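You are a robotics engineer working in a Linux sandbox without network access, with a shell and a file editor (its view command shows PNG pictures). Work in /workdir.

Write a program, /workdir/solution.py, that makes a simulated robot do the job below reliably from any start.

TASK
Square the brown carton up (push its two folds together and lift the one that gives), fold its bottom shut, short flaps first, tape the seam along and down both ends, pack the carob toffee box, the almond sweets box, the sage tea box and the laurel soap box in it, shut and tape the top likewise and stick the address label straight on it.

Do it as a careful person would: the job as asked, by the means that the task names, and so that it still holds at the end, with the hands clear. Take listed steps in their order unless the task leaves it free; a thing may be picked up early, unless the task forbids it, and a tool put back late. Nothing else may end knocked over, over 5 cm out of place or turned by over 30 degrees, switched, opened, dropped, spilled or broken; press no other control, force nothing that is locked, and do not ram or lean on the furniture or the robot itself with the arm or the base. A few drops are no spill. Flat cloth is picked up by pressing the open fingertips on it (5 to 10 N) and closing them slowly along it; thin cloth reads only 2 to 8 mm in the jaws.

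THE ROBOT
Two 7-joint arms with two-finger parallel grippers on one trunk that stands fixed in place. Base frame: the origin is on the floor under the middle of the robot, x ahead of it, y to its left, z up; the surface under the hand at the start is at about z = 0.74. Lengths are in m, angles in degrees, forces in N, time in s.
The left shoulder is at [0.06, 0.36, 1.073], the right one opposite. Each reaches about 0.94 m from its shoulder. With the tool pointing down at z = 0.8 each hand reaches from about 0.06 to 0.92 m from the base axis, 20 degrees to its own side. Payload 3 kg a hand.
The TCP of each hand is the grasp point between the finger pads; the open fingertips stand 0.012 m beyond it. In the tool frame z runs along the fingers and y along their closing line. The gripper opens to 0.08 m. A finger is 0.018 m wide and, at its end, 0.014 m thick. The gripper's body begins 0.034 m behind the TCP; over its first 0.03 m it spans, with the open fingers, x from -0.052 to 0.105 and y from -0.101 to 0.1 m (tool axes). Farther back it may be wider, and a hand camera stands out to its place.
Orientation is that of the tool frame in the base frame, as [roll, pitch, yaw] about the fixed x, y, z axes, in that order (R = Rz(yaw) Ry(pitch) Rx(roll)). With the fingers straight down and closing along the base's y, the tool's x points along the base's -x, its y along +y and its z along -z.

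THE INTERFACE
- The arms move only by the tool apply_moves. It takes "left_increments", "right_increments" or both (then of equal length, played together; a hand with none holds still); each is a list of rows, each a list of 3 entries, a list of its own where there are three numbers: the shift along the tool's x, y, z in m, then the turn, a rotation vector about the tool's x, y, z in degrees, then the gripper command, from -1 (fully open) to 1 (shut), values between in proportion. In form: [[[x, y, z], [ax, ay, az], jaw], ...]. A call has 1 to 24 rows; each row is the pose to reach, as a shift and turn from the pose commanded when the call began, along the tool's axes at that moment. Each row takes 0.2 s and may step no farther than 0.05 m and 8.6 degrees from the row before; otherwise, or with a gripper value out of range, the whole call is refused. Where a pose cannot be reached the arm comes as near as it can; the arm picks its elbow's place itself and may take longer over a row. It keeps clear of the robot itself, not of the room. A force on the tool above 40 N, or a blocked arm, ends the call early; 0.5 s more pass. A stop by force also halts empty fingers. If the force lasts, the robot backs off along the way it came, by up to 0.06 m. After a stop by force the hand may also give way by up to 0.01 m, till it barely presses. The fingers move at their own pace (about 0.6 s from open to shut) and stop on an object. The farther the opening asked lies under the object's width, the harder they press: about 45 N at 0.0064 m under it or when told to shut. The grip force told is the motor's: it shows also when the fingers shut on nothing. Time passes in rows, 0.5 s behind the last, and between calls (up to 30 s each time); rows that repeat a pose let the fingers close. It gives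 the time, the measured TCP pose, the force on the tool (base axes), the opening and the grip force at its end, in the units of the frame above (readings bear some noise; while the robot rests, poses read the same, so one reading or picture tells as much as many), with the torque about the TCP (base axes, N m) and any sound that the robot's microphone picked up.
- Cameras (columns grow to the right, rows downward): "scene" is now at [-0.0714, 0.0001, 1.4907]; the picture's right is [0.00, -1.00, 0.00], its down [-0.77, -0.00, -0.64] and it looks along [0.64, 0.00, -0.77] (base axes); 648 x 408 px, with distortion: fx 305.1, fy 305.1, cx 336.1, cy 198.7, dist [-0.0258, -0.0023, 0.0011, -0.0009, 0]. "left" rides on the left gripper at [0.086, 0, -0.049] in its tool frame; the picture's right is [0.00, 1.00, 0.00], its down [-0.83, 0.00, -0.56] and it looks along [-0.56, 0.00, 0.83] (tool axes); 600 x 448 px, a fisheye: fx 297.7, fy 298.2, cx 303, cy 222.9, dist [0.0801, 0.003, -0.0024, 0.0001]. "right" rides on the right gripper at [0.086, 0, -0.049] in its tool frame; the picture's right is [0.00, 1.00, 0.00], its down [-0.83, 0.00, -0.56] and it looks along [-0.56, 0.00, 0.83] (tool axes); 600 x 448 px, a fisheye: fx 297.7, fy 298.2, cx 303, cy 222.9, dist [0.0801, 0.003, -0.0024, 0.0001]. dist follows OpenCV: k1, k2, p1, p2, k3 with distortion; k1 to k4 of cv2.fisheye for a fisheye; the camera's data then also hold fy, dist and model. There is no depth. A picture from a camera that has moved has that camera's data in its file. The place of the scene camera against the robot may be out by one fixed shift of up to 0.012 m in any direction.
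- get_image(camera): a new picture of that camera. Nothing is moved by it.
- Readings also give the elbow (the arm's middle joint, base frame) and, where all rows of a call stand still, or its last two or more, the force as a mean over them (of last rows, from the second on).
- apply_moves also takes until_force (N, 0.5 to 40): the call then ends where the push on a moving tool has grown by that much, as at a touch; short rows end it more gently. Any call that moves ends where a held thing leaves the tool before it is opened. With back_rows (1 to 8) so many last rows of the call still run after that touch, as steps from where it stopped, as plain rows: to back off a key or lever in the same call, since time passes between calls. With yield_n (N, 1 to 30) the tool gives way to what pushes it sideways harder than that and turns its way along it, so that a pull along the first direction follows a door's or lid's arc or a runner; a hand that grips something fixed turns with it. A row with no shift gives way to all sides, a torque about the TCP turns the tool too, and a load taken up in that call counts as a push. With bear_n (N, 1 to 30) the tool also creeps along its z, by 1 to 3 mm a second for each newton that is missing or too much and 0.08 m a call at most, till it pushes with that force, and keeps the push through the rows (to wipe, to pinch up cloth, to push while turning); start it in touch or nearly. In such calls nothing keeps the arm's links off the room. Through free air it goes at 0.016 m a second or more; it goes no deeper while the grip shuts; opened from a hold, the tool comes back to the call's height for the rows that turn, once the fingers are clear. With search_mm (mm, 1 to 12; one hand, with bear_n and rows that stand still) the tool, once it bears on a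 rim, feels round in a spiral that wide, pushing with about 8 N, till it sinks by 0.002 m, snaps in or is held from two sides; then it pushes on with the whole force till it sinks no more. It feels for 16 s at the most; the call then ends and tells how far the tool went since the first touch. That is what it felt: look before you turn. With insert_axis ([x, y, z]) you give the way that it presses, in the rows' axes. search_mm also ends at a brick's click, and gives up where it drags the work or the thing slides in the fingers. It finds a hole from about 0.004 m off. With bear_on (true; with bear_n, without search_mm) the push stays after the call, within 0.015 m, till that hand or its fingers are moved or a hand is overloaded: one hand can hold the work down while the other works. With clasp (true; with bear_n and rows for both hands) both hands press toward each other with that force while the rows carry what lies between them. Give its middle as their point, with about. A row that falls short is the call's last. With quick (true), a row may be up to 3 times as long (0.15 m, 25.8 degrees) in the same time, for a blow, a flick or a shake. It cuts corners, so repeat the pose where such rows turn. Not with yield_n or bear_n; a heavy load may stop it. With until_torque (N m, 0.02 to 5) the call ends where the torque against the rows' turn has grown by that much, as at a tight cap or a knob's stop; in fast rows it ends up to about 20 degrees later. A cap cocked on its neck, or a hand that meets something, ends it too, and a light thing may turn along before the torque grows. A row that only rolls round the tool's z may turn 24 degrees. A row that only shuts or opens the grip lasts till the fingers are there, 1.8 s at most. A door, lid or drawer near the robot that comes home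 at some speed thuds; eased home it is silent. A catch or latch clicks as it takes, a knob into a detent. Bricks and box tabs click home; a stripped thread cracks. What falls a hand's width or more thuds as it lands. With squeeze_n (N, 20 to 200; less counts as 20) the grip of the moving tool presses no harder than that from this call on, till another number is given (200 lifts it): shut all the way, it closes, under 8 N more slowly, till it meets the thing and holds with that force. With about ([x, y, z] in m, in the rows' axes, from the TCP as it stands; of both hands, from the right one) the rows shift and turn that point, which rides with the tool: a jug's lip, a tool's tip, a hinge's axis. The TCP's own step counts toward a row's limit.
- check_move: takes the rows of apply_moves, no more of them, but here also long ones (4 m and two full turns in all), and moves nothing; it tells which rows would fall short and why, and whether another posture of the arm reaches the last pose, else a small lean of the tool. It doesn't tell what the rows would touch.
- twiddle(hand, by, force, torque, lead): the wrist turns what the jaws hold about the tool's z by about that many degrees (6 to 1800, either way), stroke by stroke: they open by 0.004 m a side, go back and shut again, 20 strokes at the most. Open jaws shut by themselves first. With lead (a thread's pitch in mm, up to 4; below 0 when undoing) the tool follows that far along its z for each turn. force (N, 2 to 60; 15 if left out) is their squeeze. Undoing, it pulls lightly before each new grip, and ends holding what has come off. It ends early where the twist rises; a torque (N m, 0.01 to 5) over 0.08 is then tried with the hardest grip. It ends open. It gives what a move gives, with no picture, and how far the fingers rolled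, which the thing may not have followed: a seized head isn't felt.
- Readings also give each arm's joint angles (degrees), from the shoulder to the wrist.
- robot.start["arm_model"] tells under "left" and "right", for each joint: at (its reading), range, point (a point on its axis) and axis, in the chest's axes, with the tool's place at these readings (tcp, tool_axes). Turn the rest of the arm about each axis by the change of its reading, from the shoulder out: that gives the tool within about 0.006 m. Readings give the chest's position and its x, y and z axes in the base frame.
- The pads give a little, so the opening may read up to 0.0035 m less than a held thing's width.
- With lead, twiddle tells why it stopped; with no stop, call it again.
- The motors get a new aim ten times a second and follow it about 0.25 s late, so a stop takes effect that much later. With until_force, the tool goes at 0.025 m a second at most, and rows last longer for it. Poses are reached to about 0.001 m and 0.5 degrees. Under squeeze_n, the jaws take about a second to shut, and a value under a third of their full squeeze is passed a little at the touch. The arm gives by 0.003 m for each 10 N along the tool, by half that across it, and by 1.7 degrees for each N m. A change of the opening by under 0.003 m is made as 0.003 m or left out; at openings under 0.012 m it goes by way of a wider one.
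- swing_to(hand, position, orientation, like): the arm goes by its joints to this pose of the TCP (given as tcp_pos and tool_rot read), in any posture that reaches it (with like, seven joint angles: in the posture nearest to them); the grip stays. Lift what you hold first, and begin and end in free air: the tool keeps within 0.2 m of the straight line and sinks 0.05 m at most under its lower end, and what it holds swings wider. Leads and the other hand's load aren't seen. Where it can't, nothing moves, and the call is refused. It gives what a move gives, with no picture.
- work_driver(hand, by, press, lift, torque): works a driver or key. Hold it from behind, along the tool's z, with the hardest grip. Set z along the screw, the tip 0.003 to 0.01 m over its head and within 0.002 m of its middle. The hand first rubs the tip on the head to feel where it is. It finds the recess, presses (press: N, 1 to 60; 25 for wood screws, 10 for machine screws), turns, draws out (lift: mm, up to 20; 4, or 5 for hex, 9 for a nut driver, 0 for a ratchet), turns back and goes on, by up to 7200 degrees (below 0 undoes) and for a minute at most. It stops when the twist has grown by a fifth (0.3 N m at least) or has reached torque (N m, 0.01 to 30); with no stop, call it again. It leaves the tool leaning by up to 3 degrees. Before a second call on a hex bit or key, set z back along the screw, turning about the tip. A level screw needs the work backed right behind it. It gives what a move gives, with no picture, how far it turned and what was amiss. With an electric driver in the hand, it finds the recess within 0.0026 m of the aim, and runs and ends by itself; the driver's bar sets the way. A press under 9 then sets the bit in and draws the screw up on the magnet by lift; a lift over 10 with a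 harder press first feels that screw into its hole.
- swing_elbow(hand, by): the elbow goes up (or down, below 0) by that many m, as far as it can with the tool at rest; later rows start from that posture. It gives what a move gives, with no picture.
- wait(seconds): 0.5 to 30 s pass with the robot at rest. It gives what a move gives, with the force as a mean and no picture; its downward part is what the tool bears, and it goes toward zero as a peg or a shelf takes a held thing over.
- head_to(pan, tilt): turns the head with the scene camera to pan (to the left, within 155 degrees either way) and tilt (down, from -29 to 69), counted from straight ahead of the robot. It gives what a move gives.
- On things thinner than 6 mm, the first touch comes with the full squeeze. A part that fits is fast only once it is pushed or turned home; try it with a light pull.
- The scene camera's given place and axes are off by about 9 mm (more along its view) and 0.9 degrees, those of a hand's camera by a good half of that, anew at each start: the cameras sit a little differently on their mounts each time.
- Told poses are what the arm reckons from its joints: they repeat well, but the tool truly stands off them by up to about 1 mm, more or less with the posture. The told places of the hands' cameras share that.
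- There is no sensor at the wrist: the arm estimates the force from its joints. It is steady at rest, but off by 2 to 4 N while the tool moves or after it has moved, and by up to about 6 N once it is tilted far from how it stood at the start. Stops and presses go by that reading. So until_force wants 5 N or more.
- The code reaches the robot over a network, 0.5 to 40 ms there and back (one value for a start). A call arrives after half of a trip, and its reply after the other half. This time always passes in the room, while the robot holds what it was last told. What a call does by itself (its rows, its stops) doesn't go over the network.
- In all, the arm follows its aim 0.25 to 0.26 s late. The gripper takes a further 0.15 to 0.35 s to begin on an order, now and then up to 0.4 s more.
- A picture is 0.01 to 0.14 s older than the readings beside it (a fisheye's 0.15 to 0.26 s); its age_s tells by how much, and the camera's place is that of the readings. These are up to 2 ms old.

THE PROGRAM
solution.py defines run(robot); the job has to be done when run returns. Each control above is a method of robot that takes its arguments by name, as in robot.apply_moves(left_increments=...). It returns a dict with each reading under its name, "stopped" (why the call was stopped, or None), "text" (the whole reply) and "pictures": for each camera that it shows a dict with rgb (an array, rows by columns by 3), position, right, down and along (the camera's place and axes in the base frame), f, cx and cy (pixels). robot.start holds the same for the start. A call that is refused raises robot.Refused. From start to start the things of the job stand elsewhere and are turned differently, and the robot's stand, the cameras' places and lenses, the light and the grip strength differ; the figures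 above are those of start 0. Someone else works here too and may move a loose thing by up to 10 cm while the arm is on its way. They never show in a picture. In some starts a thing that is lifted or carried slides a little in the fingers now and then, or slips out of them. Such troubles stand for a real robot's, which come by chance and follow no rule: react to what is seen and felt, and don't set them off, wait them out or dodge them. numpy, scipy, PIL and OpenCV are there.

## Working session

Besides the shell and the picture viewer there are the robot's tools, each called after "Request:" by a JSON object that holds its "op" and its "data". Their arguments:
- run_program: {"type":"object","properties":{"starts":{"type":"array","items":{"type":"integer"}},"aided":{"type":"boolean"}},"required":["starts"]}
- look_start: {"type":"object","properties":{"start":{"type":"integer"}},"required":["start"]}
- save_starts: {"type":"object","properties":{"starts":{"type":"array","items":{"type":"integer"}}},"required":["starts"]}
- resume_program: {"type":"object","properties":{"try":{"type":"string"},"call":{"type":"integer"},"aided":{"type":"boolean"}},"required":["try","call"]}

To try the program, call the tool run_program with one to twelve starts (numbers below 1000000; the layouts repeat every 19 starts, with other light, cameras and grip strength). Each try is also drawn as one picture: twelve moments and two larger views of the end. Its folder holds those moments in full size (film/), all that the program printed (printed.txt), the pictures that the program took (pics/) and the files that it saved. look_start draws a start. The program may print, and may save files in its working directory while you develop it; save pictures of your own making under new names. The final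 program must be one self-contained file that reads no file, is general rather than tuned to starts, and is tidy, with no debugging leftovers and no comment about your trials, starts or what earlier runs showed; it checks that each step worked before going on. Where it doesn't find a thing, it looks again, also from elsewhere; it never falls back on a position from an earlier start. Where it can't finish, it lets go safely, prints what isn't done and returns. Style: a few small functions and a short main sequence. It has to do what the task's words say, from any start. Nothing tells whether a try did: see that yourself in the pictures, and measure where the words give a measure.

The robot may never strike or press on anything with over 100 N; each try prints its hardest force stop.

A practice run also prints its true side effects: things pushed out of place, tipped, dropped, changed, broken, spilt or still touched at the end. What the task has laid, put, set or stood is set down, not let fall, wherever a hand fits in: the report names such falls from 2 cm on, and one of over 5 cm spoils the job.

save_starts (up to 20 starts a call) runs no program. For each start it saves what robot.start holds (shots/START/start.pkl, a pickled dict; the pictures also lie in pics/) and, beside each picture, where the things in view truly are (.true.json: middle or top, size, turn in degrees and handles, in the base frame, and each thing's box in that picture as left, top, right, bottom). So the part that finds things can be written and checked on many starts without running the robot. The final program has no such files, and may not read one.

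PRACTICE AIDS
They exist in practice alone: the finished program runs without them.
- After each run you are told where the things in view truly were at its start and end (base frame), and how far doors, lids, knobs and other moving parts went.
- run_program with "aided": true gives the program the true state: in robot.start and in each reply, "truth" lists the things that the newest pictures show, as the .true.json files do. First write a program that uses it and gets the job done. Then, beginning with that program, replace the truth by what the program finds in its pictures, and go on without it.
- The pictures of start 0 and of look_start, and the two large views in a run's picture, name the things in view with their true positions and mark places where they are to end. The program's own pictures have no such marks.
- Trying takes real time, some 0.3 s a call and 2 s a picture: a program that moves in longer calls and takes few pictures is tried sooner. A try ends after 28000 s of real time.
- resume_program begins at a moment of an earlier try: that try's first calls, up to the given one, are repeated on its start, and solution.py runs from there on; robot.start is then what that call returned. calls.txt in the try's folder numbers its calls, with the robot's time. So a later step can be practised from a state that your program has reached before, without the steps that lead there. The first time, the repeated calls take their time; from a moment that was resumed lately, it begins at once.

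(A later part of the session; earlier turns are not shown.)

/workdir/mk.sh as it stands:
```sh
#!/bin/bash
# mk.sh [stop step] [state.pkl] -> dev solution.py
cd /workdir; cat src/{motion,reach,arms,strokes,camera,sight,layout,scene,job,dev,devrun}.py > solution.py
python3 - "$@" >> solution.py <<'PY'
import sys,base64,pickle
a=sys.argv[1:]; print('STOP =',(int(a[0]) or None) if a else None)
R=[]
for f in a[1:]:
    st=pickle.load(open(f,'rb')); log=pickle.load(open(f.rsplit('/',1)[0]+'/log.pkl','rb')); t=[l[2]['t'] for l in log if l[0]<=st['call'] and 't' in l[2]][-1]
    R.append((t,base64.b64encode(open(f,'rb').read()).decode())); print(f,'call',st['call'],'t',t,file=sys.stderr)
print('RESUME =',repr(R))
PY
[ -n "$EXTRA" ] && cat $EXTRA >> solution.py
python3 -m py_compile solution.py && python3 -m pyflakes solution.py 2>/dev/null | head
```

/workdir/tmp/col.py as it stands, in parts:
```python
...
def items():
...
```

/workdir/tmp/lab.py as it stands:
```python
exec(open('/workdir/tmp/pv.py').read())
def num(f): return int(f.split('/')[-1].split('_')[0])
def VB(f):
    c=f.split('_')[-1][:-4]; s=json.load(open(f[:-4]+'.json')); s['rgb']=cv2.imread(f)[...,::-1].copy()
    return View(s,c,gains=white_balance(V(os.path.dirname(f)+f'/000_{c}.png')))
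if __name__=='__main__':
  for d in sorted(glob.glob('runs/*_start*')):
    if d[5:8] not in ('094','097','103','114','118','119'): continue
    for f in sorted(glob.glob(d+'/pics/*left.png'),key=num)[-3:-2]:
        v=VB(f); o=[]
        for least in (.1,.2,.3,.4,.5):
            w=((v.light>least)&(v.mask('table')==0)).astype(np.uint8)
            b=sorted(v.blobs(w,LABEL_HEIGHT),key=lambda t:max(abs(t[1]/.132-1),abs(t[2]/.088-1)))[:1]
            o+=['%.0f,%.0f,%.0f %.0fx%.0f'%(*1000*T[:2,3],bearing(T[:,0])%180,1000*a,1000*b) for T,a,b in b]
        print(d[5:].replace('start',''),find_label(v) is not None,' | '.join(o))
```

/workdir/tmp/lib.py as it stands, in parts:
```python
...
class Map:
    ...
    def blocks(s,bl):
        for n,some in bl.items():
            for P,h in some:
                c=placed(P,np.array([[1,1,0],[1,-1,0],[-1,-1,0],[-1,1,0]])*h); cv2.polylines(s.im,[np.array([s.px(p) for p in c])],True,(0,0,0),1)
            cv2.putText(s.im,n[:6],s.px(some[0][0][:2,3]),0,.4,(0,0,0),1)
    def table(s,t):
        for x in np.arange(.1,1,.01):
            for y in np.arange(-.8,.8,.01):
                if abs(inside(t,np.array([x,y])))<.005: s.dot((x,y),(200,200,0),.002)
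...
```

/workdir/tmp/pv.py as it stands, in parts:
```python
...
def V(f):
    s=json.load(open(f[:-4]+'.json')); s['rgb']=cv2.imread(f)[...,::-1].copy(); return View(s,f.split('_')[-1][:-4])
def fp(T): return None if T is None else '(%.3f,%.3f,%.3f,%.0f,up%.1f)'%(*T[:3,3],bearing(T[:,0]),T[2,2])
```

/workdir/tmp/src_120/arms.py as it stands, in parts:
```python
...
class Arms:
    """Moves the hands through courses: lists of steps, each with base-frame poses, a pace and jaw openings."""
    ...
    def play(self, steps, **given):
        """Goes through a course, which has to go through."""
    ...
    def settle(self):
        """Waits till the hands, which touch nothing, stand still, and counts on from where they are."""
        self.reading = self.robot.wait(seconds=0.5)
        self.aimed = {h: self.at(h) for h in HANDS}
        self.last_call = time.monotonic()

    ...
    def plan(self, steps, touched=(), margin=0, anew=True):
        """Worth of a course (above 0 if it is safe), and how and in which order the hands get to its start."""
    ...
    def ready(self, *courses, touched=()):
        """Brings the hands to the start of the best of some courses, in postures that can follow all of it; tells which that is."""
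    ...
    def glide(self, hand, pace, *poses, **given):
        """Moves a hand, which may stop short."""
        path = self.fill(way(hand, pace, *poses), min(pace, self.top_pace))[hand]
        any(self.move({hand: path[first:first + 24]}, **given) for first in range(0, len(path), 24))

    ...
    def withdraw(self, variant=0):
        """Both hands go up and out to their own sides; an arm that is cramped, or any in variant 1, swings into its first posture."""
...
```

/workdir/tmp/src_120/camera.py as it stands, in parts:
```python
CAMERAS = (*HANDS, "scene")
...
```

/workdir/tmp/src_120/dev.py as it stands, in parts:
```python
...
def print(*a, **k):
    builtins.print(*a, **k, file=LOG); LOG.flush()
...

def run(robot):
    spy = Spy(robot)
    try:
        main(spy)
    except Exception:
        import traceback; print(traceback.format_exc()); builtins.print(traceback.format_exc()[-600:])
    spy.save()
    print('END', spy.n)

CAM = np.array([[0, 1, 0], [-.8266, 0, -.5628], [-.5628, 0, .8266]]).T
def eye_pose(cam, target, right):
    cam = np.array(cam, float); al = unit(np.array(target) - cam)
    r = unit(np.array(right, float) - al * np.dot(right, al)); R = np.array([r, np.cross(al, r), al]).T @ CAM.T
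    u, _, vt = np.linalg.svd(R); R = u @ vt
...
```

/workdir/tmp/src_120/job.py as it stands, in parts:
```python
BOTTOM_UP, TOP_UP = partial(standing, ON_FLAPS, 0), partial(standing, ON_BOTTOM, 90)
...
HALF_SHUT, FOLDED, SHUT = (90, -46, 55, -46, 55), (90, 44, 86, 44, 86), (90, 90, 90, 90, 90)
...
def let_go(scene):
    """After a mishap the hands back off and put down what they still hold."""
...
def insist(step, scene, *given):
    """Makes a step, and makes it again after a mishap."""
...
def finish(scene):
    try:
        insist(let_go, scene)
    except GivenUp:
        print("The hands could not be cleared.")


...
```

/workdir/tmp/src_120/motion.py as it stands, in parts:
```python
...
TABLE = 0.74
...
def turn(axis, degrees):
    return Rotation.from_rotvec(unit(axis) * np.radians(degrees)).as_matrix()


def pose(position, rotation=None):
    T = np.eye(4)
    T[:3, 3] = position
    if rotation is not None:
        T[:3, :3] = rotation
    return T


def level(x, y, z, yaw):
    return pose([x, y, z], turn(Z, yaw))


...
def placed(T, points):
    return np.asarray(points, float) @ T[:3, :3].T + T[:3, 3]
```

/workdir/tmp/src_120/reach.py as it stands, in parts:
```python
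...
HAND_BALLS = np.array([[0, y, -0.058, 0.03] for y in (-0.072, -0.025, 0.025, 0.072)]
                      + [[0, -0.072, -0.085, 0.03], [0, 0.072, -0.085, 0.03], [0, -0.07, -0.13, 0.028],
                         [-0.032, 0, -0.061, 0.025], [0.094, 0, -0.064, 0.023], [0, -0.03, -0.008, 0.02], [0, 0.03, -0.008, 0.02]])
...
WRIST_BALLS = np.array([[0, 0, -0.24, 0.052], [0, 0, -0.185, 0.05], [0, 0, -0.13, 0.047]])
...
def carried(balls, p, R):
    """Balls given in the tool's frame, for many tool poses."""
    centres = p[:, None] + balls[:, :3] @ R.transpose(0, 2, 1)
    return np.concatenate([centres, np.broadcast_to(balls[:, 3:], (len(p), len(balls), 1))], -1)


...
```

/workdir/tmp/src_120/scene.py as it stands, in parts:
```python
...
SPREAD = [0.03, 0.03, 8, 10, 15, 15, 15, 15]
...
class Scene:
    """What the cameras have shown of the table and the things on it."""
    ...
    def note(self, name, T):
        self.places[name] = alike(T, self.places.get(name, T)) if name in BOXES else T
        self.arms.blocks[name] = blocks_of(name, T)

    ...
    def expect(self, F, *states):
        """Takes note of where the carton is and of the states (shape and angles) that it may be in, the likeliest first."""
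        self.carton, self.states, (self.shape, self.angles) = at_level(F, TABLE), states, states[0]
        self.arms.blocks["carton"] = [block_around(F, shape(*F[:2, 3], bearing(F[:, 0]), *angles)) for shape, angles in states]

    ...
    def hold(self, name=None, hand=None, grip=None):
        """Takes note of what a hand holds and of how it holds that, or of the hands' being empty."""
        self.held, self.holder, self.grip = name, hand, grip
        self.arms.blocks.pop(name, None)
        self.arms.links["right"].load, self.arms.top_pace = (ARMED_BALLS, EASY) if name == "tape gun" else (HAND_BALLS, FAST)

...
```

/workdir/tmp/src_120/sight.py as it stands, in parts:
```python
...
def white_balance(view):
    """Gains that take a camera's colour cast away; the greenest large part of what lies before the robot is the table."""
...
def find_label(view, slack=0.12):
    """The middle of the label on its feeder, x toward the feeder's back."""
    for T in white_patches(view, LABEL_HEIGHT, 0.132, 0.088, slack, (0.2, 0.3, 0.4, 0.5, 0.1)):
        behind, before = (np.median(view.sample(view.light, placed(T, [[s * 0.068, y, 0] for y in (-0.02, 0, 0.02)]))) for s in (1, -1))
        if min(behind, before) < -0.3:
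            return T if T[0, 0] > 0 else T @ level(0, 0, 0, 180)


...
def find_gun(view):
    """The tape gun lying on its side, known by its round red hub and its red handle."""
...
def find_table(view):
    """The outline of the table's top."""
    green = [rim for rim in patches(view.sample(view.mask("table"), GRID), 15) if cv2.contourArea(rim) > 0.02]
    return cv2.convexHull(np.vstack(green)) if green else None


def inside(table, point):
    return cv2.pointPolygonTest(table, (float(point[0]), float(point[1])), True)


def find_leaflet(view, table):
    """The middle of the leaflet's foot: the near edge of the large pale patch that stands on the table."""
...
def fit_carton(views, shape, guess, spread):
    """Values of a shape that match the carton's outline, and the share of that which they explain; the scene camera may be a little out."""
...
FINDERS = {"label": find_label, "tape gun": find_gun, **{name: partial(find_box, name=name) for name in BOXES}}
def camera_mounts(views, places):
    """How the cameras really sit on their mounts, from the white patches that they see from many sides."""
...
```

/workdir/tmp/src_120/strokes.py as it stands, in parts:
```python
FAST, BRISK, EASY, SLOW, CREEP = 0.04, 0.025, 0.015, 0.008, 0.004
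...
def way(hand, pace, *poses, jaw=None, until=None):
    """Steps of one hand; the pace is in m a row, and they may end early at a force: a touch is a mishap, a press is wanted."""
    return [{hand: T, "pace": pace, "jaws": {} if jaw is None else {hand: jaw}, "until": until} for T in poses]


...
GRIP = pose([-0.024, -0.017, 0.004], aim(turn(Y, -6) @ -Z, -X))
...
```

View /workdir/tmp/a.jpg

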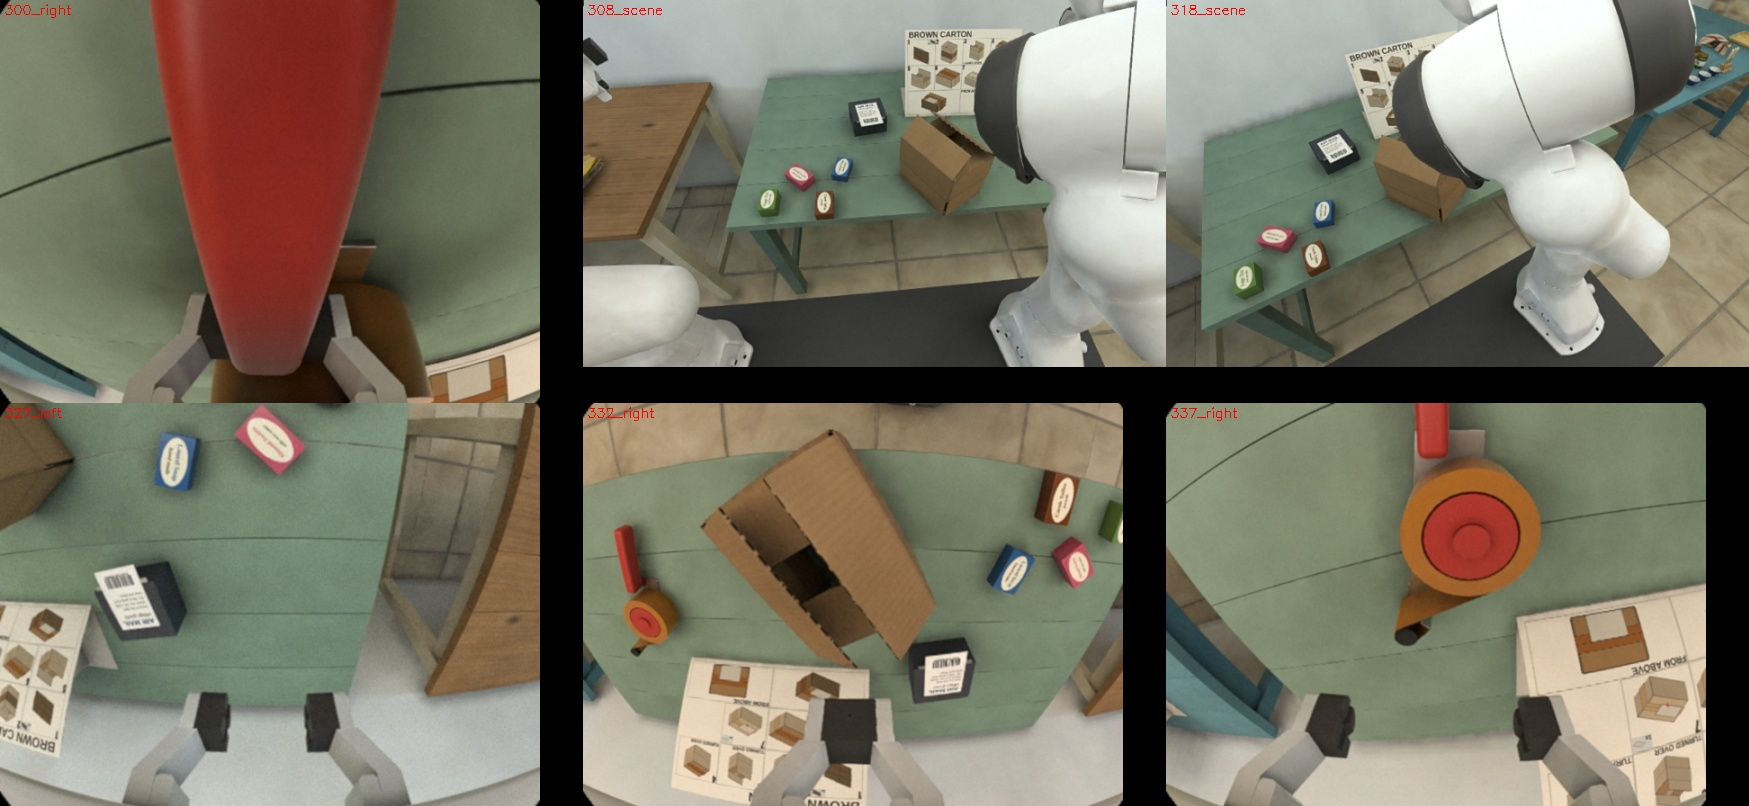

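```bash
cd /workdir; export OMP_NUM_THREADS=1; sed -n 1,40p src/arms.py; grep -n "def __init__" -A12 src/reach.py | head -30; cat > tmp/st121.py <<'EOF'
exec(open('/workdir/tmp/lab.py').read().split("if __name__")[0])
import pickle
d='runs/119_start121'; fs=[f for f in sorted(glob.glob(d+'/pics/*.png'),key=num) if num(f)]
calls=[l.split() for l in open(d+'/calls.txt')]; gi=[c for c in calls if c[3]=='get_image']; print(len(fs),len(gi))
print(*['%s=#%s'%(f.split('/')[-1][:5],c[0]) for f,c in zip(fs,gi) if 640<num(f)<705]); print(*[' '.join(c) for c in calls[612:655]],sep='; ')
gains={c:white_balance(V(f'{d}/pics/000_{c}.png')) for c in CAMERAS}
sc=[f for f in fs if 'scene' in f]; v=VB(sc[0]); places={n:F(v) for n,F in FINDERS.items()}
mounts=camera_mounts([VB(f) for f in fs if num(sc[1])<=num(f)<num(sc[2])],places)
def VM(f):
    v=VB(f); v.pose=v.told@mounts[v.camera]; return v
v=VM(sc[2]); table=find_table(v); places={'leaflet':find_leaflet(v,table),'label':find_label(v),'tape gun':find_gun(v)}
print({k:fp(T) for k,T in places.items()},table[:,0].min(0),table[:,0].max(0))
v=VM(d+'/pics/694_scene.png'); fits=[fit_carton([v],TOP_UP,np.r_[x,y,215,SHUT],SPREAD) for x in(.42,.48) for y in (-.25,-.18,-.1)]; val,sh=max(fits,key=lambda t:t[1]); print(val,sh)
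pickle.dump(dict(gains=gains,mounts=mounts,table=table,places=places,carton=level(*val[:2],TABLE,val[2])),open('tmp/st121.pkl','wb'))
G=find_gun(v); print(fp(G),[round(inside(table,p),3) for p in placed(G,[[-.147,-.017,0],[.037,0,0],[.146,-.05,0]])])
EOF
python3 tmp/st121.py; python3 tmp/mont.py 3 1 runs/119_start121/pics/{677_right,700_scene,733_right}.png
```

```text
def starts(steps):
    return {h: step[h] for step in steps[::-1] for h in HANDS if h in step}


class Arms:
    """Moves the hands through courses: lists of steps, each with base-frame poses, a pace and jaw openings."""

    def __init__(self, robot):
        self.robot = robot
        self.reading = robot.wait(seconds=0.5)
        self.aimed = {h: self.at(h) for h in HANDS}
        self.opening = {h: 0.08 for h in HANDS}
        self.links = {h: Linkage(robot.start, h) for h in HANDS}
        self.blocks = {}
        self.heard = ""
        self.top_pace = FAST
        self.last_call = time.monotonic()

    def at(self, hand):
        R = Rotation.from_euler("xyz", self.reading[hand + "_tool_rot"], degrees=True)
        return pose(self.reading[hand + "_tcp_pos"], R.as_matrix())

    def width(self, hand):
        return self.reading[hand + "_gripper_width"]

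    def force(self, hand):
        return np.array(self.reading[hand + "_force"])

    def joints(self, hand):
        return np.array(self.reading[hand + "_joint angles"])

    def rows(self, hand, path):
        jaw = float(np.clip(1 - self.opening[hand] / 0.04, -1, 1))
        steps = np.linalg.inv(self.aimed[hand]) @ np.array(path)
        return [[s[:3, 3].tolist(), Rotation.from_matrix(s[:3, :3]).as_rotvec(degrees=True).tolist(), jaw] for s in steps]

    def fill(self, steps, pace):
        """Cuts the legs between steps into rows."""
41:    def __init__(self, start, hand):
42-        model = start["arm_model"][hand]
43-        chest = pose(start["chest position"], np.array(start["chest axes"]).T)
44-        self.zero = np.array(model["at"], float)
45-        self.limits = np.array(model["range"], float).T
46-        self.axes = np.array([unit(chest[:3, :3] @ a) for a in model["axis"]])
47-        self.points = np.array(model["point"]) @ chest[:3, :3].T + chest[:3, 3]
48-        self.tool = chest @ pose(model["tcp"], Rotation.from_matrix(np.array(model["tool_axes"]).T).as_matrix())
49-        self.cross = np.array([np.cross(np.eye(3), a) for a in self.axes])
50-        self.side = SIDE[hand]
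51-        self.column = (pose(self.points[1] - 0.19 * Z), np.array([0.07, 0.07, 0.15]))
52-        self.load = HAND_BALLS
53-
301 301
655_l=#619 656_s=#620 657_s=#621 666_s=#630 667_s=#631 672_r=#636 677_r=#641 690_s=#654 694_s=#658 697_s=#661 700_s=#664 703_s=#667
613 984.1 s apply_moves; 614 989.4 s apply_moves; 615 990.6 s apply_moves; 616 993.9 s apply_moves; 617 996.2 s apply_moves; 618 997.3 s wait; 619 997.3 s get_image; 620 997.4 s get_image; 621 998.0 s get_image; 622 1003.5 s apply_moves; 623 1004.5 s wait; 624 1006.0 s apply_moves; 625 1009.0 s apply_moves; 626 1011.5 s apply_moves; 627 1012.6 s wait; 628 1016.9 s apply_moves; 629 1018.9 s apply_moves; 630 1018.9 s get_image; 631 1019.0 s get_image; 632 1020.0 s apply_moves; 633 1020.9 s apply_moves; 634 1024.4 s apply_moves; 635 1025.5 s wait; 636 1025.5 s get_image; 637 1027.9 s apply_moves; 638 1033.5 s swing_to; 639 1034.8 s apply_moves; 640 1035.9 s wait; 641 1035.9 s get_image; 642 1037.8 s apply_moves; 643 1038.9 s apply_moves; 644 1041.6 s apply_moves; 645 1043.0 s apply_moves; 646 1048.5 s apply_moves; 647 1052.0 s apply_moves; 648 1057.0 s apply_moves; 649 1058.1 s apply_moves; 650 1059.7 s apply_moves; 651 1060.7 s wait; 652 1061.6 s apply_moves; 653 1064.1 s apply_moves; 654 1064.2 s get_image; 655 1067.8 s apply_moves
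{'leaflet': '(0.815,-0.245,0.740,0,up1.0)', 'label': '(0.634,0.081,0.815,2,up1.0)', 'tape gun': '(0.545,-0.553,0.769,9,up1.0)'} [ 0.305 -0.95 ] [1.08 0.45]
[  0.4564  -0.1939 222.9492  92.7963  90.      90.      90.7798  90.    ] 1.0
(0.433,-0.698,0.785,-2,up0.0) [-0.027, 0.148, 0.2]
```

View /workdir/tmp/a.jpg

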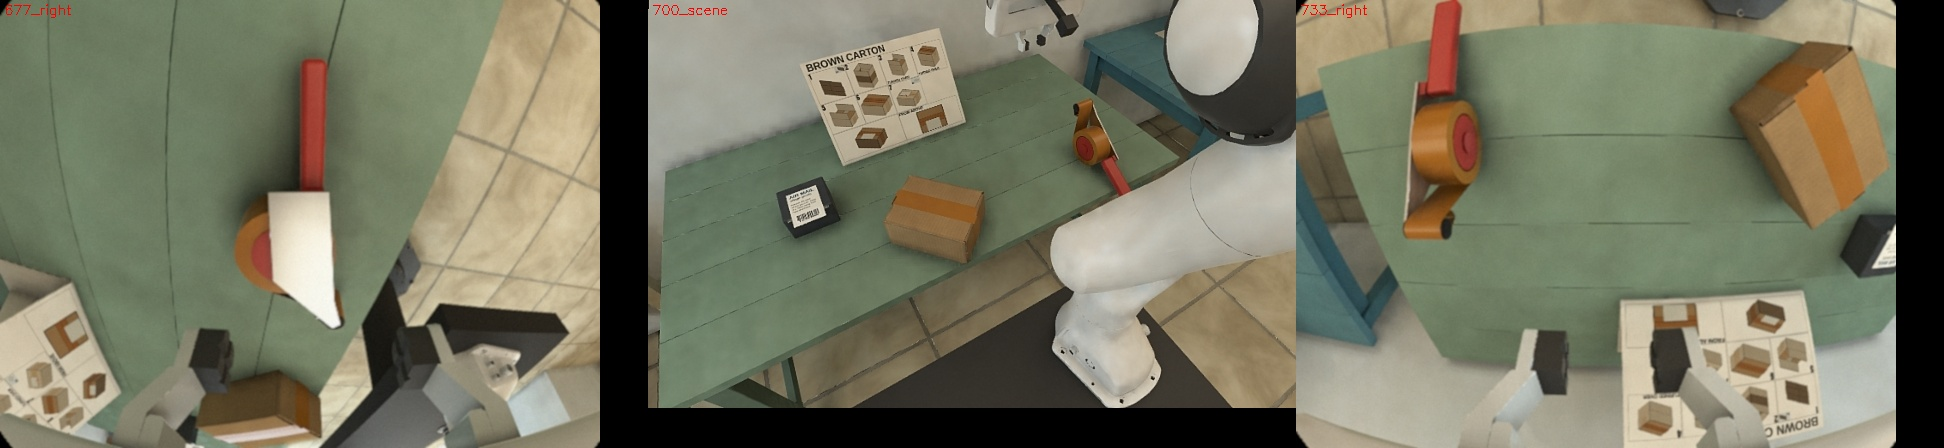

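```bash
cd /workdir; export OMP_NUM_THREADS=1; python3 - <<'EOF'
import base64
b=base64.b64encode(open('tmp/st121.pkl','rb').read()).decode()
open('tmp/x11.py','w').write('''
def run(robot):
    global SPY, ARMS
    st=pickle.loads(base64.b64decode(%r)); SPY=spy=Spy(robot); spy.start=MODEL; ARMS=arms=Arms(spy); scene=Scene(arms)
    scene.gains,scene.mounts,scene.table=st['gains'],st['mounts'],st['table']
    for n,T in st['places'].items(): scene.note(n,T)
    scene.homes['tape gun']=st['places']['tape gun']; arms.blocks.pop('tape gun'); scene.bench=st['carton']; scene.expect(st['carton'],(TOP_UP,SHUT)); scene.needed=np.zeros((0,4)); result='DONE'
    try:
        for step in (stow_gun,stick_label,inspect_label): print('STEP',step.__name__); insist(step,scene)
        finish(scene)
    except Exception as e: result=repr(e); print(traceback.format_exc())
    builtins.print(result,TROUBLES)
'''%b)
EOF
EXTRA=tmp/x11.py ./mk.sh 0
```

```text
(no output)
```

Request:
{"op": "resume_program", "data": {"try": "119_start121", "call": 654}}

```text
start 121: the program ran to its end; ended at 1191 s after 77 calls; force stops 0; side effects: none; picture: runs/125_start121/film.png
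truly, at the start (base frame, m): carob toffee box middle [0.38, 0.117, 0.756], turned -91.0 degrees; brown carton inside top [0.588, -0.158, 0.818], turned 177.0 degrees; almond sweets box middle [0.371, 0.218, 0.758], turned -93.0 degrees; sage tea box middle [0.556, 0.21, 0.76], turned 173.0 degrees; laurel soap box middle [0.469, 0.004, 0.755], turned -49.0 degrees; address label middle [0.635, 0.08, 0.815], turned -90.0 degrees; brown carton left top flap middle [0.607, -0.278, 0.748], turned to 0.0 degrees (shut 90.0, open 0.0); brown carton front top flap middle [0.582, -0.281, 0.742], turned to 0.0 degrees (shut 90.0, open 0.0); brown carton back top flap middle [0.432, -0.273, 0.751], turned to 0.0 degrees (shut 90.0, open 0.0); brown carton right top flap middle [0.407, -0.268, 0.744], turned to -0.0 degrees (shut 90.0, open 0.0); brown carton left wall middle [0.611, -0.199, 0.748], turned to 2.0 degrees (shut 90.0, open 0.0); brown carton back wall middle [0.436, -0.189, 0.751], turned to 178.0 degrees (shut 90.0, open 0.0); red tape gun middle [0.544, -0.556, 0.769], turned 10.0 degrees; brown carton right wall middle [0.411, -0.188, 0.744], turned to 2.0 degrees (shut 90.0, open 0.0); label feeder middle [0.661, 0.08, 0.777], turned -90.0 degrees; brown carton left bottom flap middle [0.615, -0.119, 0.748], turned to 0.0 degrees (shut 90.0, open 0.0)
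truly, at the end (base frame, m): brown carton middle [0.404, -0.131, 0.787], turned 42.0 degrees; address label middle [0.437, -0.16, 0.835], turned 133.0 degrees; red tape gun middle [0.549, -0.55, 0.769], turned 9.0 degrees; brown carton left top flap middle [0.411, -0.228, 0.829], turned to 89.9 degrees (shut 90.0, open 0.0); brown carton back top flap middle [0.487, -0.212, 0.833], turned to 90.1 degrees (shut 90.0, open 0.0); brown carton back wall middle [0.513, -0.24, 0.787], turned to 92.5 degrees (shut 90.0, open 0.0); brown carton left wall middle [0.383, -0.255, 0.787], turned to 87.5 degrees (shut 90.0, open 0.0)
truly, parts that move: brown carton left top flap turns from 90 (shut) to 0 (open) degrees: 0 at the start, 0 to 92.2 on the way, 89.9 at the end; brown carton front top flap turns from 90 (shut) to 0 (open) degrees: 0 at the start, -65.7 to 90.3 on the way, 90.2 at the end; brown carton back top flap turns from 90 (shut) to 0 (open) degrees: 0 at the start, -69.8 to 90.1 on the way, 90.1 at the end; brown carton right top flap turns from 90 (shut) to 0 (open) degrees: -0 at the start, -0.1 to 90.3 on the way, 89.9 at the end; brown carton left wall turns from 90 (shut) to 0 (open) degrees: 2 at the start, 2 to 133.8 on the way, 87.5 at the end; brown carton back wall turns from 90 (shut) to 0 (open) degrees: 178 at the start, 46.2 to 178 on the way, 92.5 at the end; brown carton right wall turns from 90 (shut) to 0 (open) degrees: 2 at the start, 2 to 133.8 on the way, 87.5 at the end; brown carton left bottom flap turns from 90 (shut) to 0 (open) degrees: 0 at the start, 0 to 106.3 on the way, 89.7 at the end
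DONE []
```

```bash
cd /workdir; cp solution.py tmp/harness121.py; cp tmp/final_120.py solution.py; d=$(ls -dt runs/*/ | head -1); echo $d; grep -v -E "^#[0-9]+ pic|wait" $d/log.txt | cut -c1-150 | head -70
```

```text
runs/125_start121/
  note leafle (0.815,-0.245,0) 
  note label (0.634,0.081,2) 
  note tape g (0.545,-0.553,9) 
STEP stow_gun
#2 1073s head_ L[0.480 0.510 1.138] F[1.3 0.3 1.2] w80 R[0.523 -0.470 1.136] F[0.3 -0.3 0.5] w30 
  note tape g (0.424,-0.562,-87) 
#5 1077s apply R[0.480 -0.509 1.137] F[2.0 -0.4 0.3] w80 
#6 1078s apply L[0.480 0.510 1.138] F[-0.7 -0.7 0.4] w80 
  WITHDRAW [] []
#7 1079s apply R[0.423 -0.480 1.060] F[0.7 -1.1 1.0] w80 
  ready 1 / 4 3.64 r0l0 0s
  note tape g (0.422,-0.561,-89) 
#10 1082s apply R[0.405 -0.597 0.943] F[1.8 2.1 1.4] w60 
  ready 0 / 1 3.62 r0l0 0s
  note tape g (0.421,-0.561,-89) 
#13 1085s apply R[0.402 -0.528 0.863] F[1.0 1.3 0.7] w60 
#14 1086s apply R[0.402 -0.528 0.823] F[0.5 0.1 0.5] w60 
#15 1089s apply R[0.403 -0.528 0.773] F[1.6 -0.1 1.8] w60 
#16 1091s apply R[0.402 -0.543 0.774] F[0.5 1.3 2.1] w30 
#17 1093s apply R[0.402 -0.543 0.774] F[0.1 0.1 1.5] w22 
  grip [34 39 47] true None
#19 1095s apply R[0.403 -0.543 0.812] F[0.8 0.4 -3.5] w22 
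#20 1097s apply R[0.403 -0.543 0.971] F[2.1 0.2 -4.1] w22 
  grip [34 39 47] true None
#22 1101s apply R[0.523 -0.576 0.970] F[0.0 1.3 -4.2] w22 
  ready 0 / 1 3.64 l0r0 0s
#24 1105s apply R[0.524 -0.573 0.812] F[-0.8 0.7 -2.6] w22 
#25 1108s apply R[0.524 -0.573 0.774] F[1.3 0.5 1.9] w22 
#26 1109s apply R[0.524 -0.573 0.774] F[0.9 -1.0 0.3] w50 
#27 1111s apply R[0.524 -0.573 0.823] F[-0.7 -0.6 -0.3] w50 
#28 1113s apply R[0.524 -0.573 0.900] F[-0.5 0.0 0.0] w50 
  note tape g (0.546,-0.551,10) 
STEP stick_label
#31 1121s apply L[0.526 0.077 0.916] F[1.0 2.3 -0.8] w50 
  ready 1 / 2 3.60 l0r0 0s
  note label (0.635,0.080,-0) 
#34 1122s apply L[0.525 0.081 0.915] F[0.6 0.8 0.1] w50 
#35 1124s apply L[0.555 0.080 0.845] F[0.1 1.1 0.6] w50 
#36 1126s apply L[0.586 0.081 0.829] F[-1.0 -0.6 0.4] w50 
#37 1130s apply L[0.550 0.081 0.875] F[0.6 0.2 -0.1] w0 
#38 1134s apply L[0.530 0.081 0.964] F[0.6 1.4 -0.4] w0 
#39 1136s apply L[0.530 0.081 1.137] F[1.4 2.7 1.4] w0 
  REFUSED it found no way there; nothing moved
#40 1139s swing L[0.536 0.006 1.119] F[0.2 -2.6 -0.4] w0 
#41 1142s swing L[0.444 -0.157 1.137] F[1.8 -1.4 0.5] w0 
#42 1144s apply L[0.444 -0.158 0.960] F[2.2 -1.0 0.8] w0 
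  enter left True dq [-3  0  3  0 -1  0  1] [ 42  17  -1  93  46  80 -18]
#43 1146s apply R[0.359 -0.230 0.978] F[0.3 -0.3 -1.2] w80 
  ready 1 / 2 2.87 l2r0 1s
  look top (0.458,-0.185,-138) [92 90 90 96 88] sh0.95  0s
#49 1149s apply L[0.447 -0.150 0.960] F[0.6 -1.1 -0.8] w0 
#50 1150s apply R[0.360 -0.220 0.979] F[0.1 -0.4 -0.8] w80 
#51 1154s apply L[0.472 -0.128 0.865] F[2.0 -2.8 0.6] w0 
#52 1156s apply R[0.405 -0.180 0.869] F[-0.3 -0.6 0.5] w30 
#53 1157s apply R[0.405 -0.180 0.853] F[-0.3 -0.8 0.6] w30 
#54 1159s apply R[0.405 -0.180 0.850] F[-2.8 0.2 9.7] w29 
#55 1162s apply L[0.493 -0.108 0.862] F[0.8 -0.5 -1.1] w14 
#56 1165s apply L[0.500 0.069 1.016] F[0.6 -1.8 -1.1] w14 
#57 1166s apply R[0.405 -0.180 0.868] F[-0.3 -1.3 -0.1] w30 
#58 1167s apply R[0.434 -0.153 0.868] F[-0.1 -0.1 1.7] w30 
#59 1168s apply R[0.435 -0.153 0.853] F[-0.4 1.8 1.2] w30 
#60 1170s apply R[0.435 -0.153 0.849] F[-2.1 -1.2 8.0] w30 
#61 1171s apply R[0.434 -0.153 0.868] F[0.1 0.1 -1.4] w30 
#62 1172s apply R[0.464 -0.126 0.869] F[-1.2 0.1 1.1] w30 
#63 1174s apply R[0.464 -0.126 0.853] F[-0.2 0.8 0.5] w30 
#64 1175s apply R[0.463 -0.126 0.849] F[-4.0 -0.1 7.5] w30 
#65 1176s apply R[0.463 -0.126 0.869] F[-0.6 -0.4 0.3] w30 
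#66 1178s apply R[0.405 -0.179 0.978] F[0.5 0.1 -0.9] w80 
STEP inspect_label
  look top (0.458,-0.185,-137) [ 93 100  95 115  88] sh0.98  0s
```

```bash
cd /workdir; grep -l -E "def run|STEPS" tmp/x*.py tmp/g*.py exp/* 2>/dev/null | tr '\n' ' '; echo; for f in tmp/x10.py tmp/x8.py tmp/x6.py; do echo "== $f"; head -40 $f | cut -c1-230; done; grep -n "^GRIP\|^def taking_gun" -A4 src/strokes.py | cut -c1-200
```

```text
tmp/x.py tmp/x1.py tmp/x10.py tmp/x11.py tmp/x3.py tmp/x4.py tmp/x5.py tmp/x6.py tmp/x7.py tmp/x8.py tmp/x9.py 
== tmp/x10.py

def run(robot):
    global SPY, ARMS
    SPY = spy = Spy(robot); spy.start = spy.first; ARMS = arms = Arms(spy); scene = Scene(arms)
    try:
        arms.blocks["carton"] = []
        arms.withdraw()
        view = scene.view("scene"); scene.table = find_table(view); L = find_leaflet(view, scene.table)
        scene.note("leaflet", level(.577, -.220, TABLE, -12))
        scene.mounts = dict(zip(CAMERAS, [nudge(np.r_[np.array(a) / 1000, np.radians(b)]) for a, b in (([-5,-4,-5],[.4,-.1,-.3]),([-3,-1,-9],[.3,-.3,.2]),([1,2,0],[-.3,.2,0]))]))
        for name in FINDERS:
            if name != "tape gun": scene.find(name, view)
        if FLAT:
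            arms.blocks["carton"] = []
        else:
            scene.expect(level(.448, -.168, TABLE, -137), (BOTTOM_UP, FOLDED)); scene.look()
        scene.homes["tape gun"] = level(.472, -.646, GUN_HEIGHT, 10)
        old = Arms.move
        def move(s, paths, **k):
            o = old(s, paths, **k)
            if s.at("right")[2, 3] < .95:
                scene.view("scene", (-35, 45)); t = spy.fresh.get("red tape gun")
                if t: print("   gun", _mm(t["centre"]), t["yaw"], t["tilt"])
            return o
        pass
        insist(take_gun, scene); Arms.move = old; put_on_table(scene)
    except Exception: print(traceback.format_exc())
    builtins.print(TROUBLES)
    spy.save()
FLAT = False
== tmp/x8.py

def run(robot):
    global SPY, ARMS
    SPY = spy = Spy(robot); spy.start = spy.first; ARMS = arms = Arms(spy); scene = Scene(arms)
    try:
        arms.blocks["carton"] = []
        arms.withdraw()
        view = scene.view("scene"); scene.table = find_table(view); L = find_leaflet(view, scene.table)
        if L is not None: scene.note("leaflet", L)
        for name in FINDERS:
            if name != "tape gun": scene.find(name, view)
        if FLAT:
            arms.blocks["carton"] = []
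        else:
            scene.expect(level(.448, -.168, TABLE, -137), (BOTTOM_UP, FOLDED)); scene.look()
        scene.homes["tape gun"] = level(.55, -.57, GUN_HEIGHT, 0)
        old = Arms.move
        def move(s, paths, **k):
            o = old(s, paths, **k)
            if s.at("right")[2, 3] < .95:
                scene.view("scene", (-35, 45)); t = spy.fresh.get("red tape gun")
                if t: print("   gun", _mm(t["centre"]), t["yaw"], t["tilt"])
            return o
        Arms.move = move
        insist(take_gun, scene); Arms.move = old; put_on_table(scene)
    except Exception: print(traceback.format_exc())
    builtins.print(TROUBLES)
    spy.save()
FLAT = True
== tmp/x6.py
def run(robot):
    global SPY, ARMS
    SPY = spy = Spy(robot); spy.start = spy.first; ARMS = arms = Arms(spy); scene = Scene(arms)
    arms.ready(HOME)
    view = scene.view("scene"); scene.table = find_table(view); scene.note("leaflet", find_leaflet(view, scene.table))
    scene.find("label", view); scene.find("tape gun", view)
    scene.expect(level(.51, -.228, TABLE, -158), (TOP_UP, SHUT)); scene.bench = level(.5, -.22, TABLE, -154.2); scene.needed = np.zeros((0, 4))
    try:
        scene.look(); shove(scene, level(.512, -.226, TABLE, -159)); print("GRIPS", len(label_grips(arms, scene.carton, .02)))
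        insist(stick_label, scene); insist(inspect_label, scene); finish(scene)
    except Exception: print(traceback.format_exc())
    spy.save()
202:GRIP = pose([-0.024, -0.017, 0.004], aim(turn(Y, -6) @ -Z, -X))
203-GUN_BALLS = np.array([[x, -0.017, 0, 0.022] for x in (-0.135, -0.09)]
204-                     + [[x, y, 0, 0.031] for x, y in ((0.01, 0.009), (0.064, 0.009), (0.037, 0.036), (0.037, -0.018), (0.095, -0.02), (0.128, -0.036))])
205-ARMED_BALLS = np.vstack([HAND_BALLS, moved(GUN_BALLS, np.linalg.inv(GRIP))])
206-
--
208:def taking_gun(G):
209-    """The right hand looks at the tape gun from above, then takes its handle with a fingertip up against the roll, which braces the grip."""
210-    above, behind, braced = (G @ pose(shift) @ GRIP for shift in ([0.06, 0, 0.17], -0.011 * X, 0.004 * X))
211-    return (way("right", FAST, above, jaw=0.06) + grasping("right", behind, 0.06)[:3] + way("right", 0.002, braced, jaw=0.03)
212-            + way("right", CREEP, braced, jaw=0) + lifting("right", braced, 0.97))
```

```bash
cd /workdir; export OMP_NUM_THREADS=1; cat > tmp/x12.py <<'EOF'

def run(robot):
    global SPY, ARMS
    SPY = spy = Spy(robot); spy.start = spy.first; ARMS = arms = Arms(spy); scene = Scene(arms); out = []
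    old = Scene.note
    def note(s, name, T):
        old(s, name, T); t = spy.fresh.get("red tape gun")
        if name == "tape gun": print("   GUN", _f(T), "up%.1f y%.1f" % (T[2, 2], T[2, 1]), "true", t and (t["centre"], t["yaw"], t["tilt"])); out.append("UED"[1 - int(round(T[2, 2]))] + ("" if abs(T[2, 2]) > .5 else "+-"[int(T[2, 1] < 0)]))
    Scene.note = note
    try:
        insist(look_around, scene)
        for roll_, pitch in ((-90, -24), (-105, -20), (90, -7), (-125, -10), (110, 0)):
            insist(take_gun, scene); H = scene.homes["tape gun"]
            courses = [way("right", FAST, *(level(H[0, 3] + dx, H[1, 3] - .08, z, -np.sign(roll_) * 90 + dy) @ pose([0, 0, 0], turn(Y, pitch) @ turn(X, roll_)) @ GRIP for z in (1.05, TABLE + h)))
                       for h in (.13, .16, .2, .25) for dx in (.08,) for dy in (-25, -60, 10)]
            def low(c):
                T = c[-1]["right"]; b = carried(np.vstack([WRIST_BALLS, HAND_BALLS]), T[None, :3, 3], T[None, :3, :3]).reshape(-1, 4); return (b[:, 2] - b[:, 3]).min() - TABLE
            c = next((c for c in courses if low(c) > .012 and arms.plan(c)[0] > 0), None)
            out.append("| %d:" % roll_); print("STAGE", roll_, c and c[-1]["right"][:3, 3])
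            if c:
                try:
                    arms.ready(c); arms.glide("right", SLOW, c[-1]["right"]); arms.play(way("right", SLOW, c[-1]["right"], jaw=0.08)); arms.settle(); scene.hold()
                    arms.glide("right", EASY, c[0]["right"]); arms.withdraw()
                except Failed: let_go(scene)
            insist(return_gun, scene); out.append("home")
    except Exception: print(traceback.format_exc()); out.append("GAVE UP")
    builtins.print(*out, TROUBLES)
EOF
EXTRA=tmp/x12.py ./mk.sh 0
```

```text
(no output)
```

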